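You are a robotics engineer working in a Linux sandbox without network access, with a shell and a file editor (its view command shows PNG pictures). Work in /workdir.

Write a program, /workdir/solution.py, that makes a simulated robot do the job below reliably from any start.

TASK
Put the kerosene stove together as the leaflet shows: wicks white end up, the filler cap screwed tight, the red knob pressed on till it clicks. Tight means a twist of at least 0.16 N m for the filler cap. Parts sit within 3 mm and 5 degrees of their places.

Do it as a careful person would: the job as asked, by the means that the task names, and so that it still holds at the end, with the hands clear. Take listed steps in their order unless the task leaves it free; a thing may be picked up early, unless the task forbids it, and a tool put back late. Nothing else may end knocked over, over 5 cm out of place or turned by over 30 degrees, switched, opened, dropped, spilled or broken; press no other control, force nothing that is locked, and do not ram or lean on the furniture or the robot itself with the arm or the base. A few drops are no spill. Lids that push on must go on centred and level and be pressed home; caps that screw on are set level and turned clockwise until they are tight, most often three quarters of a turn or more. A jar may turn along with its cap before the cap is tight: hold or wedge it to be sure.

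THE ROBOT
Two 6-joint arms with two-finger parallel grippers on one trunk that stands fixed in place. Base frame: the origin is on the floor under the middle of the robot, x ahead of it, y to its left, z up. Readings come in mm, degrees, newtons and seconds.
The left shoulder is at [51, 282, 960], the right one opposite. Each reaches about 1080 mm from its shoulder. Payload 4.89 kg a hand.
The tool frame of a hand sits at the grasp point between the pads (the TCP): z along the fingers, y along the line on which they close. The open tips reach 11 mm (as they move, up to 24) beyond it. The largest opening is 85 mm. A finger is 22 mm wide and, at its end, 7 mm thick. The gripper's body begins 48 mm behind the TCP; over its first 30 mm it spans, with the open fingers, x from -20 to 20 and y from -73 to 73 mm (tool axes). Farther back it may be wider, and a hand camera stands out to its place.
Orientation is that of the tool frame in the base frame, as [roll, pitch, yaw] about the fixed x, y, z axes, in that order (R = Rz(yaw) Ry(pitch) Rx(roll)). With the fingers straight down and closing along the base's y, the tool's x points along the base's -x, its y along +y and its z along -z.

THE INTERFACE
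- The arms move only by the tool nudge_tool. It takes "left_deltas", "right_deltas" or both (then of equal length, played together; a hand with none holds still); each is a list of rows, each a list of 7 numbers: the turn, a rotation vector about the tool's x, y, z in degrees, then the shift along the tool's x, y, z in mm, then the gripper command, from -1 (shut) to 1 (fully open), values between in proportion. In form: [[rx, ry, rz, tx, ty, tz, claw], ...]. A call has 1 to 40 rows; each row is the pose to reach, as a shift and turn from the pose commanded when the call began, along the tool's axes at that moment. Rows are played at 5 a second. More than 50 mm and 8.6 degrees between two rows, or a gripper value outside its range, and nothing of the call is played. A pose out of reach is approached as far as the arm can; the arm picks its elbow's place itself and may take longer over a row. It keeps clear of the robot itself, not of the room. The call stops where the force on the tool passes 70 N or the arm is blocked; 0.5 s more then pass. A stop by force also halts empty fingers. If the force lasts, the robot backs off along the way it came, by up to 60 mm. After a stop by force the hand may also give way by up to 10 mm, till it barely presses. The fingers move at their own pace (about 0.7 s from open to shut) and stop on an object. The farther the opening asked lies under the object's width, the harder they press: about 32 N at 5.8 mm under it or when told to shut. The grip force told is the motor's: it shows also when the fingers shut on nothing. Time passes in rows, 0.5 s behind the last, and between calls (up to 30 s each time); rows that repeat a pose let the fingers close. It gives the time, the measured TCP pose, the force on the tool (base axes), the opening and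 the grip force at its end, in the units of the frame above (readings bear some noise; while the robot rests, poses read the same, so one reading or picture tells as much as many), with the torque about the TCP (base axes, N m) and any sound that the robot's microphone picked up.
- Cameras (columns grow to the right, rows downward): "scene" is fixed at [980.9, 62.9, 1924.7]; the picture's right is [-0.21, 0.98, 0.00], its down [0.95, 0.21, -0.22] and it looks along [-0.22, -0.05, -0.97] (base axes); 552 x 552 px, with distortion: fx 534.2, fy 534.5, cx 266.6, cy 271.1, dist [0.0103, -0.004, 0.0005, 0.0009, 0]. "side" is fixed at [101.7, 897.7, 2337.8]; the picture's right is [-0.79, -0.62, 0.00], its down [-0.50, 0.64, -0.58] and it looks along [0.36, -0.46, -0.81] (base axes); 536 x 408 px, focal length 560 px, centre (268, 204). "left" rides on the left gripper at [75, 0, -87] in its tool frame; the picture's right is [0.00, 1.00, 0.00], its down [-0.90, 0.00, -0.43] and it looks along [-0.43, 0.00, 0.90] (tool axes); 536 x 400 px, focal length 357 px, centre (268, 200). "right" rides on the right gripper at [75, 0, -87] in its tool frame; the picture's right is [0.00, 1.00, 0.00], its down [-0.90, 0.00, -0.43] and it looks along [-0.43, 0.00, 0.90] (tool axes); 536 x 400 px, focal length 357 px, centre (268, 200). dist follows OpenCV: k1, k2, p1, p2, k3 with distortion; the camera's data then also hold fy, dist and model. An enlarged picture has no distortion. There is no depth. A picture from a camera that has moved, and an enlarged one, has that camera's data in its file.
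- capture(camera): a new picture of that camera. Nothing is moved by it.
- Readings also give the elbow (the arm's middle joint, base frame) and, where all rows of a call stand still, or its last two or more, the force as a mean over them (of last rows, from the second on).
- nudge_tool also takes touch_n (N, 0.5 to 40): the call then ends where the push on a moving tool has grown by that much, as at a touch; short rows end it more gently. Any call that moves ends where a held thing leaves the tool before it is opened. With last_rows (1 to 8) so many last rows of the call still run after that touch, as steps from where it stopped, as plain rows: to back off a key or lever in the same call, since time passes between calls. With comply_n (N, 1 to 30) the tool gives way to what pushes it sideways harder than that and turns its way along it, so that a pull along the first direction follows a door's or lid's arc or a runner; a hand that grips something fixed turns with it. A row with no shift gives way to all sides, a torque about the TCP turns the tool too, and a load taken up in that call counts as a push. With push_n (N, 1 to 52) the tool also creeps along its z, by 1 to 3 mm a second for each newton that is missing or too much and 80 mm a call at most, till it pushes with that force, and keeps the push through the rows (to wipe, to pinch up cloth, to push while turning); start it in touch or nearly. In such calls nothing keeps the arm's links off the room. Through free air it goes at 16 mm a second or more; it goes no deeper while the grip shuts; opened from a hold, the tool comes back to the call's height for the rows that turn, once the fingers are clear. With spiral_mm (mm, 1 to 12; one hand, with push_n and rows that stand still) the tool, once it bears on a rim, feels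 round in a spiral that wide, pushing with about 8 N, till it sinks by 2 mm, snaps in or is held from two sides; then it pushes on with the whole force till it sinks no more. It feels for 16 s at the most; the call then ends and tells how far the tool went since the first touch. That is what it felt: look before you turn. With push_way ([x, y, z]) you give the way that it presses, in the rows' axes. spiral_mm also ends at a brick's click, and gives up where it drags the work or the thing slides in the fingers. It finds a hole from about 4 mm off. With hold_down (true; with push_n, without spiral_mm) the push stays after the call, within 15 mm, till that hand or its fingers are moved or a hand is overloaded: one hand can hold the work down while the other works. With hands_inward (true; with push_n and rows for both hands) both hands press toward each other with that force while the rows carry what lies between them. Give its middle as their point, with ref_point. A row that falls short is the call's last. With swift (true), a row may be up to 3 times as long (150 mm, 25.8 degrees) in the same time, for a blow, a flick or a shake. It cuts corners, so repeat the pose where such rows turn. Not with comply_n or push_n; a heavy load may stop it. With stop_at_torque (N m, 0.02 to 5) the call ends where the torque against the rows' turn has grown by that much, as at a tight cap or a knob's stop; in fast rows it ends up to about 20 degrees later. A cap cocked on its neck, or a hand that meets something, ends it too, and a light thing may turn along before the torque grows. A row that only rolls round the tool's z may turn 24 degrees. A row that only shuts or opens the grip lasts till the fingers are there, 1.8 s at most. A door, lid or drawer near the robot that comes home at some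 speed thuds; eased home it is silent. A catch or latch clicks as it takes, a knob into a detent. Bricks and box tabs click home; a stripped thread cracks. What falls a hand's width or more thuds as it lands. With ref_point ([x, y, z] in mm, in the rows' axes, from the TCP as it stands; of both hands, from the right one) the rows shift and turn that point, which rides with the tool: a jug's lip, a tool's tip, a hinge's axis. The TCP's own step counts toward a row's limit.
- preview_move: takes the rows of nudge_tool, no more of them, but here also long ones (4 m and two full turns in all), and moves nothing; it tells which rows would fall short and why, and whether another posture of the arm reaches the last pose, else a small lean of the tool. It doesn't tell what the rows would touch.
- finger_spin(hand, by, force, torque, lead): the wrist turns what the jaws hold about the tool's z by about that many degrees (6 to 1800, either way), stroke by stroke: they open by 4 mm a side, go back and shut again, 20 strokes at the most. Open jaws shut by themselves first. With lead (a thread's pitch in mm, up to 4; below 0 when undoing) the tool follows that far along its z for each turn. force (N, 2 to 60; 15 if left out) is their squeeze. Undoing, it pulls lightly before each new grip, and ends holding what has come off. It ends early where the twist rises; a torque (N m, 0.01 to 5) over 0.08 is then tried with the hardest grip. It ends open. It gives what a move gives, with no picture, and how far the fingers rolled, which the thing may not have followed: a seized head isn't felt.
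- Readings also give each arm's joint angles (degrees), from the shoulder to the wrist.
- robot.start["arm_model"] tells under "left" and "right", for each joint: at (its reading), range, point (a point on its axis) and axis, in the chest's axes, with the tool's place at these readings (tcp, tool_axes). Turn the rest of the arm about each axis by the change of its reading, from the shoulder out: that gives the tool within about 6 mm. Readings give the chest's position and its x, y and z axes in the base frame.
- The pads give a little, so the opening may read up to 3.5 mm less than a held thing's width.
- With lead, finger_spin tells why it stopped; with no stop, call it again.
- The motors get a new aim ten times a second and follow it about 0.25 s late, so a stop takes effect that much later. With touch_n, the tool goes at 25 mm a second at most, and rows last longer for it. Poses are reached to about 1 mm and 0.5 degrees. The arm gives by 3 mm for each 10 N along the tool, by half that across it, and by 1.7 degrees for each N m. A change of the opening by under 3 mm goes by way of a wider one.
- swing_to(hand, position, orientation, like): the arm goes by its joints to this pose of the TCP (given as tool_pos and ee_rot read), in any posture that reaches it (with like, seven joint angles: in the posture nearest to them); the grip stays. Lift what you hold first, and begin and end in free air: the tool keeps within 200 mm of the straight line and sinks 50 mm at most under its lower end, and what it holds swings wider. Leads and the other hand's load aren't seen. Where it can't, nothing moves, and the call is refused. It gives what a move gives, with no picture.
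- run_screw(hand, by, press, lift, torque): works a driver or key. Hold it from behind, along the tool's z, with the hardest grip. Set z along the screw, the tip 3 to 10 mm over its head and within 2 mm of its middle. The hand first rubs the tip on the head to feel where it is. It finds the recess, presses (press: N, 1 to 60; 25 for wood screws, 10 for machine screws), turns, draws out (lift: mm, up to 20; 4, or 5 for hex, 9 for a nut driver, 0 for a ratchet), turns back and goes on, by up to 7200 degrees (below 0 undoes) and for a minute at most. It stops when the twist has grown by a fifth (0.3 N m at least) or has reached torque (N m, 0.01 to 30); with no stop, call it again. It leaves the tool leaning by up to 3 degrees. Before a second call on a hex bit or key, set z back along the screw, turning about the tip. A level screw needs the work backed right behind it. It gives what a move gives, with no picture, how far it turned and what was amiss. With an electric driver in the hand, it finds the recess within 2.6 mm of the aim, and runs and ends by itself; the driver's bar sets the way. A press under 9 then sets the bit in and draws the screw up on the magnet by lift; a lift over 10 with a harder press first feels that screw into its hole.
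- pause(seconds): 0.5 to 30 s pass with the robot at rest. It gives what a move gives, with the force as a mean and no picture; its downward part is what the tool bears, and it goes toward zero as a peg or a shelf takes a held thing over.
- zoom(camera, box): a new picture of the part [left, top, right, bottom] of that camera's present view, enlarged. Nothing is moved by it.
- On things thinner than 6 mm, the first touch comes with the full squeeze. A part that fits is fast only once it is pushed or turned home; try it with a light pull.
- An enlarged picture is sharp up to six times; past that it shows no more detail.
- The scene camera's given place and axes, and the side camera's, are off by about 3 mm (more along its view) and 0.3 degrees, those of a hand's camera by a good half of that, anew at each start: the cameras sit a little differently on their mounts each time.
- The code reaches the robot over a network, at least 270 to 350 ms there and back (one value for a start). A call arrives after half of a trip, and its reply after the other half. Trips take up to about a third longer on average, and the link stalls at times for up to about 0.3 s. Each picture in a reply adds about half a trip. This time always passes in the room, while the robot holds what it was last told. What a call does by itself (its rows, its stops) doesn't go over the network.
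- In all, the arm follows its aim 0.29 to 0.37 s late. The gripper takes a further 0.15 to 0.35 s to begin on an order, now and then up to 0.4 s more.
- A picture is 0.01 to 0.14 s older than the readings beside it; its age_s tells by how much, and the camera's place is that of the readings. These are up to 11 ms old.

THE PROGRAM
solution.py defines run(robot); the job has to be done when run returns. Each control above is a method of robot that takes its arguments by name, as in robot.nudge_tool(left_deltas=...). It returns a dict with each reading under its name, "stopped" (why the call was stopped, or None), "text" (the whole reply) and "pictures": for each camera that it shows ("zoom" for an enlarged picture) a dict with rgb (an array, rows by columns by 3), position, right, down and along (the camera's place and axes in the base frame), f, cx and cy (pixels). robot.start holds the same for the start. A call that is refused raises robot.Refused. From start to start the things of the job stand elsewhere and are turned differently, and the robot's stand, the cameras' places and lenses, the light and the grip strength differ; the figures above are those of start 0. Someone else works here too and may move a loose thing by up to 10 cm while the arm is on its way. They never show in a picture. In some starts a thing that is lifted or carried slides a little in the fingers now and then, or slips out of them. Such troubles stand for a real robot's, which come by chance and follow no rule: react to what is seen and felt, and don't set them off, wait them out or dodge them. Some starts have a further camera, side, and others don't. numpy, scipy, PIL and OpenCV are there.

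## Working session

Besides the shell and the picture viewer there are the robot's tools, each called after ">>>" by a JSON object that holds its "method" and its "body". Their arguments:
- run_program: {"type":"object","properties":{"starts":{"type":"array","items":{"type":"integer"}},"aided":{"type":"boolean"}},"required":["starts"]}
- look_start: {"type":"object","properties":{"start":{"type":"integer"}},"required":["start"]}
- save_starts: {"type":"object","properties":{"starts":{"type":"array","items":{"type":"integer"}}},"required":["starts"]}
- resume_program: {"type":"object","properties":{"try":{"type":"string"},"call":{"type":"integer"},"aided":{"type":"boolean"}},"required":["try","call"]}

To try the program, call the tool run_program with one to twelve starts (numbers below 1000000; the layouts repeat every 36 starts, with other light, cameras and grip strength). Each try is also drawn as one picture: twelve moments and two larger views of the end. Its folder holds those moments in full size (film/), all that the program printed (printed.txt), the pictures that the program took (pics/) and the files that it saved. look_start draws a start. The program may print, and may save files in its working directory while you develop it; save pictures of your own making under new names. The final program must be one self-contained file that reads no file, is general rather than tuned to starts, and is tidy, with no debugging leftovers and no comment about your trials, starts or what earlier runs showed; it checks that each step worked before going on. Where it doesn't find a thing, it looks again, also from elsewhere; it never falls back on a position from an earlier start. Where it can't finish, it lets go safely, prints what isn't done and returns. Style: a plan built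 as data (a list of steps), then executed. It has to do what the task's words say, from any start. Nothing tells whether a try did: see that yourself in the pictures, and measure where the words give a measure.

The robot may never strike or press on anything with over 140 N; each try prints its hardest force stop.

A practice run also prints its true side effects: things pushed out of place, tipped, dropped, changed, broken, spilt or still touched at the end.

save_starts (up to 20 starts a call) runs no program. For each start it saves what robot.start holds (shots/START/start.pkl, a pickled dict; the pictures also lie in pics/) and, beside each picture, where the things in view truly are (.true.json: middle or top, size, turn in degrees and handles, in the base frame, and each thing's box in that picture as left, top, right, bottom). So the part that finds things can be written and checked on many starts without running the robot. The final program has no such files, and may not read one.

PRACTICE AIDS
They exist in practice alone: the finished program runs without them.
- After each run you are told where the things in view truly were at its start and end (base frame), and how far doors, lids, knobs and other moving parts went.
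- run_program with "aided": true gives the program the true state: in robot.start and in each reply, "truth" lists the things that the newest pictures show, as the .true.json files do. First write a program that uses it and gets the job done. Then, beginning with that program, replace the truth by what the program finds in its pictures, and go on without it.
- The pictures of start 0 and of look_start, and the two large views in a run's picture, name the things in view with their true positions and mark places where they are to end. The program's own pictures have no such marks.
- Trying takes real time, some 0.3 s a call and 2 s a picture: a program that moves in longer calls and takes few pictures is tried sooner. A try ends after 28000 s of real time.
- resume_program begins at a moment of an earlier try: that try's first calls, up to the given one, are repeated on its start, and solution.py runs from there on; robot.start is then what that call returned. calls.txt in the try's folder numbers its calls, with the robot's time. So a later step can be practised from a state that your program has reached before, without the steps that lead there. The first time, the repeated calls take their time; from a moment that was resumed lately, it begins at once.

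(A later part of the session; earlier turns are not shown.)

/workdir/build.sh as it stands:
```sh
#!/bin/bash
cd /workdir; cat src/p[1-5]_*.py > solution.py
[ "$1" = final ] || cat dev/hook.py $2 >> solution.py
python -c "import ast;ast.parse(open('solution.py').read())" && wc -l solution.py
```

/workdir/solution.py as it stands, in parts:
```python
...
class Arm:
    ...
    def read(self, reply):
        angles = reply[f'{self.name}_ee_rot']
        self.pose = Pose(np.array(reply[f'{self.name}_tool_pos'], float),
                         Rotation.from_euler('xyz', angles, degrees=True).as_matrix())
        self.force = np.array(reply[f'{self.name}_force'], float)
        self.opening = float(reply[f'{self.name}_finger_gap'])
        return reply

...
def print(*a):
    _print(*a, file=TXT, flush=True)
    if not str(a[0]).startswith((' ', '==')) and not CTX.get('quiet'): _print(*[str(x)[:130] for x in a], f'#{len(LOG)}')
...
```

```bash
cd /workdir && cat src/p2_sight.py
```

```text
# ------------------------------------------------------------------------------------- pictures

class View:
    """One picture and the camera that took it."""

    def __init__(self, picture, arm=None):
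        self.rgb, self.arm = picture['rgb'], arm
        u, _, vt = np.linalg.svd(np.array([picture['right'], picture['down'], picture['along']]).T)
        self.told = Pose(np.array(picture['position'], float), u @ vt)
        self.focal = np.array([picture['f'], picture.get('fy', picture['f'])])
        self.centre = np.array([picture['cx'], picture['cy']]) - 0.5
        self.distortion = picture.get('dist')
        self.size = np.array(self.rgb.shape[1::-1])
        self.hidden = np.zeros(self.rgb.shape[:2], np.uint8)
        self.tones = cv2.GaussianBlur(np.sqrt(self.rgb.astype(np.float32) + 4) * 16, (0, 0), 0.7)
        self.slack = 0.35 if arm and arm.calibrated else 0.8        # how far an outline may be off
        self.fields = {}

    @property
    def camera(self):
        return self.told.shifted(-self.arm.bias) @ self.arm.mount_error if self.arm else self.told

    def project(self, points, camera=None):
        camera = camera or self.camera
        local = (points - camera.p) @ camera.R
        xy = local[..., :2] / np.maximum(local[..., 2:], 1.0)
        if self.distortion is not None:
            k1, k2, p1, p2, k3 = self.distortion
            x, y = np.moveaxis(np.clip(xy, -1.5, 1.5), -1, 0)
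            r2 = x * x + y * y
            gain = 1 + r2 * (k1 + r2 * (k2 + r2 * k3))
            xy = np.stack([x * gain + 2 * p1 * x * y + p2 * (r2 + 2 * x * x),
                           y * gain + p1 * (r2 + 2 * y * y) + 2 * p2 * x * y], -1)
        return self.centre + self.focal * xy

    def scale(self, point):
        """Pixels to the mm at that point."""
        return self.focal[0] / np.linalg.norm(point - self.told.p)

    def at(self, image, pixels):
        spot = np.clip(np.round(pixels).astype(int), 0, self.size - 1)
        return image[spot[..., 1], spot[..., 0]]

    def shows(self, pixels):
        return np.all((pixels > 3) & (pixels < self.size - 4), -1) & (self.at(self.hidden, pixels) == 0)

    def hide(self, bodies):
        """Marks what these convex bodies cover."""
        for corners in bodies:
            if self.camera.inverse()(corners)[:, 2].min() > 20:
                hull = cv2.convexHull(self.project(corners).astype(np.int32))
                cv2.fillConvexPoly(self.hidden, hull, 1)
                cv2.polylines(self.hidden, [hull], True, 1, 5)

    def edge_field(self, blur):
        """For each pixel a complex number: twice the angle of its edge, near 1 in size if clear."""
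        blur = max(round(2 * blur) / 2, 0.5)
        if blur not in self.fields:
            tones = cv2.GaussianBlur(self.tones, (0, 0), blur)
            gx, gy = (cv2.Sobel(tones, cv2.CV_32F, *order, scale=0.125) for order in ((1, 0), (0, 1)))
            edges = ((gx + 1j * gy) ** 2).sum(-1) / ((gx ** 2 + gy ** 2).sum(-1) + 16 / (1 + blur ** 2))
            edges[[0, -1]] = edges[:, [0, -1]] = 0
            self.fields[blur] = edges
        return np.where(self.hidden, 0, self.fields[blur])

    def dotted(self, scale):
        """Where the picture shows small dark dots, such as the holes in a chimney's wall."""
        size = 2 * round(2 * scale) + 1
        if ('dots', size) not in self.fields:
            grey = np.log(self.tones.sum(-1))
            dots = cv2.morphologyEx(grey, cv2.MORPH_BLACKHAT, np.ones((size, size)))
            self.fields['dots', size] = cv2.dilate(dots, np.ones((2 * size, 2 * size))) > 0.08
        return self.fields['dots', size]

    def nearest_edges(self, pixels, normals, reach):
        """Offsets along the normals to the clearest edges within reach, and which were found."""
        steps = np.arange(-reach - 1, reach + 1.01, 0.25)
        rays = pixels[:, None] + steps[:, None] * normals[:, None]
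        tones = np.stack([map_coordinates(self.tones[..., channel], [rays[..., 1], rays[..., 0]],
                                          order=1, mode='nearest') for channel in range(3)], -1)
        slope, steps = np.linalg.norm(tones[:, 4:] - tones[:, :-4], axis=-1), steps[2:-2]
        peak = (slope[:, 1:-1] >= slope[:, :-2]) & (slope[:, 1:-1] > slope[:, 2:])
        merit = peak * slope[:, 1:-1] * np.exp(-(steps[1:-1] / reach) ** 2)
        best, rows = merit.argmax(1) + 1, np.arange(len(pixels))
        before, top, after = (slope[rows, best + k] for k in (-1, 0, 1))
        offsets = steps[best] + 0.125 * (before - after) / np.minimum(before - 2 * top + after, -1e-6)
        return offsets, (merit.max(1) > 0) & (top > 2.5)


def moved(pose, motion, pivot):
    """The pose after a shift (first three) and a turn about the pivot (last three)."""
    turn = rotation(motion[3:])
    return Pose(pivot + turn @ (pose.p - pivot) + motion[:3], turn @ pose.R)


def lattice(**ranges):
    """All motions on a grid, from (reach, step) for any of x, y, z, rx, ry, rz."""
    axes = [np.arange(-reach, reach + step / 2, step)
            for reach, step in (ranges.get(name, (0, 1)) for name in ('x', 'y', 'z', 'rx', 'ry', 'rz'))]
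    return np.stack(np.meshgrid(*axes, indexing='ij'), -1).reshape(-1, 6)


def shifts(frame, **ranges):
    """All shifts on a grid along the axes of a frame."""
    return lattice(**ranges) @ np.kron(np.eye(2), frame.R.T)


class Match:
    """Lays the outline of a part over pictures of it, in which other things may cover it."""

    def __init__(self, kind, views, others=()):
        self.kind, self.views, self.others = kind, views, others

    def in_sight(self, view, points):
        covered = [other.covers(view.camera.p, points, 0.8) for other in self.others]
        return view.shows(view.project(points)) & ~np.any(covered, 0)

    def traces(self, pose):
        """For each view: the outline's visible points, their pixels and their normals there."""
        for view in self.views:
            eye = view.camera.p
            curves = self.kind.outline(pose.inverse()(eye))
            if not curves:
                continue
            points = np.vstack(curves)
            ahead = points + 0.1 * unit(np.vstack([np.gradient(curve, axis=0) for curve in curves]))
            pixels = view.project(pose(points))
            normals = unit(view.project(pose(ahead)) - pixels)[:, ::-1] * [1, -1]
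            seen = self.in_sight(view, pose(points))
            if self.kind not in BLOCKS:
                seen &= ~Thing(self.kind, pose).covers(eye, pose(points), -1.0)
            if seen.sum() > 5:
                yield view, points[seen], pixels[seen], normals[seen]

    def scores(self, pose, motions, pivot, tolerance):
        """For each motion, how well the moved outline lies on edges (up to 1)."""
        turns, total, count = rotation(motions[:, 3:]).transpose(0, 2, 1), np.zeros(len(motions)), 0
        for view, points, _, normals in self.traces(pose):
            edges = view.edge_field(tolerance * view.scale(pose.p))
            for some in (slice(k, k + 500) for k in range(0, len(motions), 500)):
                places = (pose(points) - pivot) @ turns[some] + (pivot + motions[some, None, :3])
                total[some] += (view.at(edges, view.project(places)) @ (normals @ [1, -1j]) ** 2).real
            count += len(points)
        return total / max(count, 20)

    def search(self, poses, motions, pivot, tolerance):
        """The best that the motions make of any of the poses."""
        scores = np.array([self.scores(pose, motions, pivot, tolerance) for pose in poses])
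        start, motion = np.unravel_index(scores.argmax(), scores.shape)
        return moved(poses[start], motions[motion], pivot)

    def merit(self, pose, tolerance):
        return self.scores(pose, lattice(), pose.p, tolerance)[0]

    def roam(self, poses):
        """The best that a random search, narrowing in rounds, makes of any of the poses."""
        kind, random = self.kind, np.random.default_rng(0)
        turn = np.degrees(1 / max(kind.size, 30))
        for spread, keep in ((8.0, 16), (4.0, 8), (2.0, 4), (1.0, 1)):
            motions = np.vstack([np.zeros(6), random.normal(0, spread * np.repeat([1, turn], 3), (3000, 6))])
            tolerance = 0.4 + spread / 4
            poses = [self.search([pose], motions, pose(kind.middle), tolerance) for pose in poses]
            poses = sorted(poses, key=lambda pose: -self.merit(pose, tolerance))[:keep]
        return poses[0]

    def tint(self, tint, points):
        """How strong a tint is at these points."""
        return np.mean([np.median(np.log(view.at(view.tones, view.project(points))) @ tint) for view in self.views])

    def extent(self, pose):
        """How many points of the outline are in sight."""
        return sum(len(points) for _, points, _, _ in self.traces(pose))

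    def sightings(self, pose, reach):
        """The edges found within so many mm of the outline."""
        found = []
        for view, points, pixels, normals in self.traces(pose):
            offsets, good = view.nearest_edges(pixels, normals, max(1.5, reach * view.scale(pose.p)))
            found.append((view, points[good], (pixels + offsets[:, None] * normals)[good], normals[good]))
        return found

    @staticmethod
    def misses(pose, sightings):
        return np.concatenate([np.zeros(0)] + [((view.project(pose(points)) - pixels) * normals).sum(1)
                                               for view, points, pixels, normals in sightings])

    def refine(self, pose, freedom, pivot, reaches=(2.0, 1.0, 0.6)):
        """Fits the pose; freedom tells how far it may be off in each of the six motions."""
        basis = np.diag(np.array(freedom, float))
        basis = basis[basis.any(1)]
        amounts = np.zeros(len(basis))
        for reach in reaches:
            sightings = self.sightings(moved(pose, amounts @ basis, pivot), reach)
            amounts = least_squares(
                lambda x: np.append(self.misses(moved(pose, x @ basis, pivot), sightings), 0.7 * x),
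                amounts, loss='cauchy', f_scale=max(reach, 0.5), max_nfev=15).x
        return moved(pose, amounts @ basis, pivot)

    def support(self, pose):
        """The share of the visible outline that lies on an edge of the right direction."""
        # A fallen post mirrors the table, which blurs its outline.
        hits, blur = [], 1.3 if self.kind is POST and pose.lean > 55 else 0
        for view, _, pixels, normals in self.traces(pose):
            slack = max(0.8, max(view.slack, blur) * view.scale(pose.p))
            offsets, good = view.nearest_edges(pixels, normals, 2 * slack)
            edges = view.at(view.edge_field(0.8), pixels + offsets[:, None] * normals)
            aligned = (edges * (normals @ [1, -1j]) ** 2).real > 0.6 * np.abs(edges)
            hits += list(good & aligned & (np.abs(offsets) < slack))
        return sum(hits) / max(len(hits), 20)

    def fit_standing(self, pose, reach, turns=(0,)):
        """Fits a thing that stands flat on the table, up to so far from where it is expected."""
        turn, poses = 4 if self.kind.symmetry else 0, [pose @ standing(ORIGIN, yaw) for yaw in turns]
        pose = self.search(poses, lattice(x=(reach, 1.5), y=(reach, 1.5), rz=(turn, 1)), pose.p, 1.0)
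        pose = self.search([pose], lattice(x=(3, 0.5), y=(3, 0.5), rz=(turn / 4, 0.5)), pose.p, 0.4)
        return self.refine(pose, (3, 3, 0, 0, 0, turn / 2), pose.p, (1.5, 1.0, 0.6))

    def fit_turn(self, pose):
        """Fits the tank's turn: its sockets tell it but for quarter turns; spindle and neck are not green."""
        def likelihood(option):
            green = sum(self.tint(GREEN, option(circle(5, 83, place))) for place in (SPINDLE, NECK))
            return self.support(option) - 0.1 * green

        pose = self.fit_standing(pose, 3, range(0, 90, 6))
        quarters = [pose @ standing(ORIGIN, yaw) for yaw in range(0, 360, 90)]
        return self.fit_standing(max(quarters, key=likelihood), 1.5)

    def fit_stored(self, pose):
        """Fits a wick or a post that leans in its hole. Several pictures also tell where the hole is."""
        lean, off = np.degrees(6 / self.kind.height), (4 * (len(self.views) > 1), 1)
        pose = self.search([pose], lattice(x=off, y=off, rx=(lean, lean / 8), ry=(lean, lean / 8)), pose.p, 0.7)
        return self.refine(pose, (0.5, 0.5, 0, 2, 2, 0), pose.p, (1.2, 0.6))

    def best(self, *poses):
        """The pose that lies best on the edges; the first one unless another is clearly better."""
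        return poses[np.argmax([self.support(pose) + 0.03 * (pose is poses[0]) for pose in poses])]

    def polish(self, pose, pivot):
        """Fits all freedoms from near by. A rod is also tried along its length, which its flanks do not tell."""
        freedom = (3, 3, 3, 3, 3, 2 if self.kind.symmetry or pose.lean > 20 else 0)
        pose = self.refine(pose, freedom, pivot, (1.5, 0.8, 0.5))
        if self.kind not in RODS:
            return pose
        along = self.search([pose], shifts(pose, z=(20, 0.5)), pivot, 0.5)
        return self.best(pose, self.refine(along, freedom, pivot, (0.8, 0.5)))

    def fit_across(self, pose):
        """Fits a part to a single picture, which tells little of its distance if it is thin."""
        fit = self.search([pose], shifts(self.views[0].camera, x=(3, 0.5), y=(3, 0.5)), pose.p, 0.5)
        freedom = np.repeat([self.kind.radius / 25, 0.3], 3)
        return self.best(self.refine(fit, freedom, fit(self.kind.middle), (1.2, 0.8)), pose)

    def fit_free(self, pose, pivot):
        """Fits all freedoms of a part. If it is not near the pose, it may have slid, swung or rolled."""
        lean = np.degrees(1.5 / max(self.kind.height, self.kind.radius, 30))
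        fit = self.polish(pose, pivot)
        if self.support(fit) < 0.72:
            motions = lattice(x=(3, 1.5), y=(3, 1.5), z=(12, 1.5), rx=(5 * lean, lean), ry=(5 * lean, lean))
            fit = self.best(fit, self.polish(self.search([pose], motions, pivot, 1.0), pivot))
        if self.support(fit) < 0.62:
            lower = [pose.shifted(-z * UP) for z in np.linspace(0, min(self.kind.size, 30), 6)]
            fit = self.best(fit, self.polish(self.roam([fit, *lower]), pivot))
        return fit

    def fit_lying(self, pose):
        """Fits a rod that lies flat on the table near that pose. Many places are tried, as its gleam misleads."""
        place, heading = np.array([*pose(self.kind.middle)[:2], TABLE]), bearing(pose.R[:, 2])
        near, fits = lattice(x=(1.5, 0.5), y=(1.5, 0.5), rz=(1, 0.5)), []
        for aside, turn in product(range(-15, 16, 3), np.arange(-10, 11, 2.5)):
            start = self.kind.lying(place + polar(aside, heading + 90), heading + turn)
            fits.append(self.search([start], near, start(self.kind.middle), 0.4))
        return max(fits, key=lambda fit: self.support(fit) + self.rod_colour(fit))

    def rod_colour(self, pose):
        """How well the colours suit a rod, up to 0.3: a wick's foot is brass, a post is unlike either side."""
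        scores, weights = [0.0], [1]
        for view, points, _, _ in self.traces(pose):
            tint, axis = Match(self.kind, [view]).tint, pose(points * UP)
            across = 11 * unit(np.cross(pose.R[:, 2], view.told.p - pose.p))
            if self.kind is WICK:
                score = tint(BRASS, pose(line(3 * UP, 10 * UP))) - tint(BRASS, pose(line(32 * UP, 39 * UP)))
            else:
                score = 1.8 * min(abs(tint(WOOD, axis + aside) - tint(WOOD, axis)) for aside in (across, -across))
            scores.append(score)
            weights.append(len(points))
        return min(np.average(scores, weights=weights), 0.3)

    def perforation(self, pose):
        """How much of the side of a chimney that faces the cameras is dotted, up to 1."""
        dotted, heights = [], np.linspace(8, self.kind.height - 8, 6)[:, None]
        for view in self.views:
            angles = bearing(pose.inverse()(view.camera.p)) + np.linspace(-50, 50, 6)
            points = pose(polar(self.kind.radius, angles, heights).reshape(-1, 3))
            pixels = view.project(points)[self.in_sight(view, points)]
            dotted += list(view.at(view.dotted(view.scale(pose.p)), pixels))
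        return sum(dotted) / max(len(dotted), 12)

    def surface(self, pose):
        """How well what is seen within the outline suits the part; from 0.3 on it does."""
        if self.kind in CHIMNEYS:
            return 0.5 * self.perforation(pose)
        return self.rod_colour(pose) if self.kind in RODS else 0.3

    def hollow_foot(self, pose):
        """How clearly the hole in a part's foot is seen (up to 0.5) or missed (-0.5); 0 if it faces away."""
        rim, shares = Kind('hole', [], lambda eye: hollow(eye, self.kind.bore)), []
        for view in self.views if self.kind.bore else ():
            match = Match(rim, [view], self.others)
            if match.extent(pose) >= 20:
                fit = match.search([pose], shifts(pose, x=(1.5, 0.5), y=(1.5, 0.5)), pose.p, 0.3)
                shares.append(match.support(match.refine(fit, (1, 1, 1, 0, 0, 0), pose.p, (0.6,))))
        return np.mean(shares or 0.5) - 0.5

    def likelihood(self, pose):
        """How well a pose suits the pictures, with what tells the part's ends apart."""
        if self.kind in TUBES:
            return self.support(pose) + 0.5 * np.sign(pose.R[2, 2] - 0.3 * pose.R[0, 2])
        if self.kind is WICK:
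            return self.support(pose) + self.rod_colour(pose)
        if self.kind is POST:
            ends = Match(Kind('ends', POST.solids, post_ends), self.views, self.others)
            return self.support(pose) + self.rod_colour(pose) + ends.support(pose)
        ends = self.hollow_foot(pose) - self.hollow_foot(self.kind.reversed(pose))
        return self.support(pose) + ends + 0.1 * pose.R[2, 2]

    def right_way_round(self, pose):
        """Fits a part both ways round, and tells which end is its top."""
        options = [pose, self.kind.reversed(pose)]
        return max([self.polish(each, each(self.kind.middle)) for each in options] + options, key=self.likelihood)


class Survey:
    """The table as a picture shows it from above, for finding things by their tints."""
    STEP, BORDER = 2.0, 70

    def __init__(self, view):
        self.view, self.layers = view, {}
        self.logs = np.log(view.rgb.astype(np.float32) + 6)
        self.xs, self.ys = np.arange(420, 1320, self.STEP), np.arange(-860, 800, self.STEP)
        self.grid = np.stack(np.meshgrid(self.xs, self.ys, TABLE, indexing='ij'), -1)[:, :, 0]
        top = self.rectified(0)
        middle = (np.abs(self.grid[..., 0] - 870) < 200) & (np.abs(self.grid[..., 1]) < 480)
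        self.colour = np.nanmedian(top[middle], 0)
        self.edge = max(self.near_edge(top[:, np.abs(self.ys - y) < 200]) for y in (-200, 200))

    def rectified(self, z):
        pixels = self.view.project(self.grid + z * UP).astype(np.float32)
        return cv2.remap(self.logs, pixels[..., 0], pixels[..., 1], cv2.INTER_LINEAR,
                         borderValue=(np.nan,) * 3)

    def near_edge(self, strip):
        """Where the dark floor gives way to the table."""
        rise = np.nan_to_num(strip[4:, :, 1] - strip[:-4, :, 1])
        return self.xs[2:-2][np.median(rise, 1)[self.xs[2:-2] < 800].argmax()]

    def layer(self, tint, z):
        """How strong the tint is at that height, and how much the colour there is the table's."""
        if (tuple(tint), z) not in self.layers:
            logs = np.nan_to_num(self.rectified(z) - self.colour)
            cast = np.hypot(0.6 * (logs[..., 0] - logs[..., 1]), logs[..., 1] - logs[..., 2])
            bare = np.clip(1.7 - cast / 0.1, 0.4, 1) if tint is not GREEN else np.ones_like(cast)
            self.layers[tuple(tint), z] = logs @ tint.astype(np.float32), bare
        return self.layers[tuple(tint), z]

    def tint_scores(self, kind, yaw, cells):
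        """How well the probes of a kind stand out from the table, for each of the cells."""
        def shifted(image, offset):
            steps = np.round(turn @ offset / self.STEP).astype(int)
            return image[tuple(slice(c.start + k, c.stop + k, c.step) for c, k in zip(cells, steps))]

        total, turn = 0, rotation(yaw * UP)
        for tint, point, beside in kind.probes:
            own, best = shifted(self.layer(tint, point[2])[0], point), -0.5
            for spot in beside:
                other, bare = (shifted(image, spot) for image in self.layer(tint, spot[2]))
                best = np.maximum(best, np.minimum(own - other, 1) * bare)
            total = total + best
        return total / len(kind.probes)

    def candidates(self, kind, others, count):
        """The best places for such a thing on the table, clear of the others, with their scores."""
        whole = [slice(self.BORDER, len(axis) - self.BORDER, 2) for axis in (self.xs, self.ys)]
        places = self.grid[tuple(whole)]
        yaws = np.linspace(0, kind.symmetry, 18 if kind.symmetry == 180 else 1, False)
        score = np.max([self.tint_scores(kind, yaw, whole) for yaw in yaws], 0)
        score[places[..., 0] < self.edge] = -1
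        for other in others:
            score[other.room(places) < 0.7 * kind.solids[0].outer] = -1
        for _ in range(count):
            cell = np.unravel_index(score.argmax(), score.shape)
            score[flat(places - places[cell]) < 40] = -1
            near = [slice(c.start + 2 * k - 2, c.start + 2 * k + 3) for c, k in zip(whole, cell)]
            yaws = np.arange(0, kind.symmetry or 1, 3.0)
            fine = np.array([self.tint_scores(kind, yaw, near) for yaw in yaws])
            weights = np.exp((fine - fine.max()) / 0.02)
            place = np.average(self.grid[tuple(near)].reshape(-1, 3), 0, weights.sum(0).ravel())
            yield float(fine.max()), standing(place, yaws[weights.sum((1, 2)).argmax()])

    def guesses(self, kind, others):
        """Likely places for such a thing, the best first. Tubes have little colour, so outlines count too."""
        found = list(self.candidates(kind, others, 30 if kind is INNER else 8 if kind in TUBES else 2))
        if kind in TUBES:
            match, around = Match(kind, [self.view]), lattice(x=(32, 2), y=(32, 2))
            fits = [(score, match.search([pose], around, pose.p, 1.5)) for score, pose in found]
            found = [(min(score, 0.46), pose) for score, pose in found[:1]]
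            found += [(min(score + 0.3, match.merit(pose, 1.5)), pose) for score, pose in fits
                      if all(other.room(pose.p) > 0.7 * kind.radius for other in others)]
        return [pose for score, pose in sorted(found, key=lambda entry: -entry[0])[:5] if score > 0.45]
```

```bash
cd /workdir && ./build.sh final && awk 'length>118{print FILENAME": "FNR": "length}' solution.py; python -m pyflakes solution.py 2>&1 | head; python - <<'E'
import ast,re
s=open('solution.py').read()
t=ast.parse(s)
names=set()
for n in ast.walk(t):
    if isinstance(n,(ast.FunctionDef,ast.ClassDef)): names.add(n.name)
    if isinstance(n,ast.Name) and isinstance(n.ctx,ast.Store): names.add(n.id)
    if isinstance(n,ast.Attribute) and isinstance(n.ctx,ast.Store): names.add(n.attr)
    if isinstance(n,ast.alias): names.add(n.asname or n.name)
    if isinstance(n,ast.arg): names.add(n.arg)
print([n for n in names if len(re.findall(r'\b'+re.escape(n)+r'\b',s))<2])
# unused locals
for f in ast.walk(t):
    if isinstance(f,ast.FunctionDef):
        st={n.id for n in ast.walk(f) if isinstance(n,ast.Name) and isinstance(n.ctx,ast.Store)}|{a.arg for a in f.args.args}
        ld={n.id for n in ast.walk(f) if isinstance(n,ast.Name) and isinstance(n.ctx,ast.Load)}
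        u=st-ld-{'_','self'}
        if u: print(f.name,u)
E
grep -nE "open\(|truth|pickle|sleep|pause|start [0-9]|trial|debug|TODO" solution.py; cp solution.py old/solution_048_final.py; ./build.sh dev
```

```text
2160 solution.py
python3.13: No module named pyflakes
['run', '__matmul__', '__call__']
2249 solution.py
```

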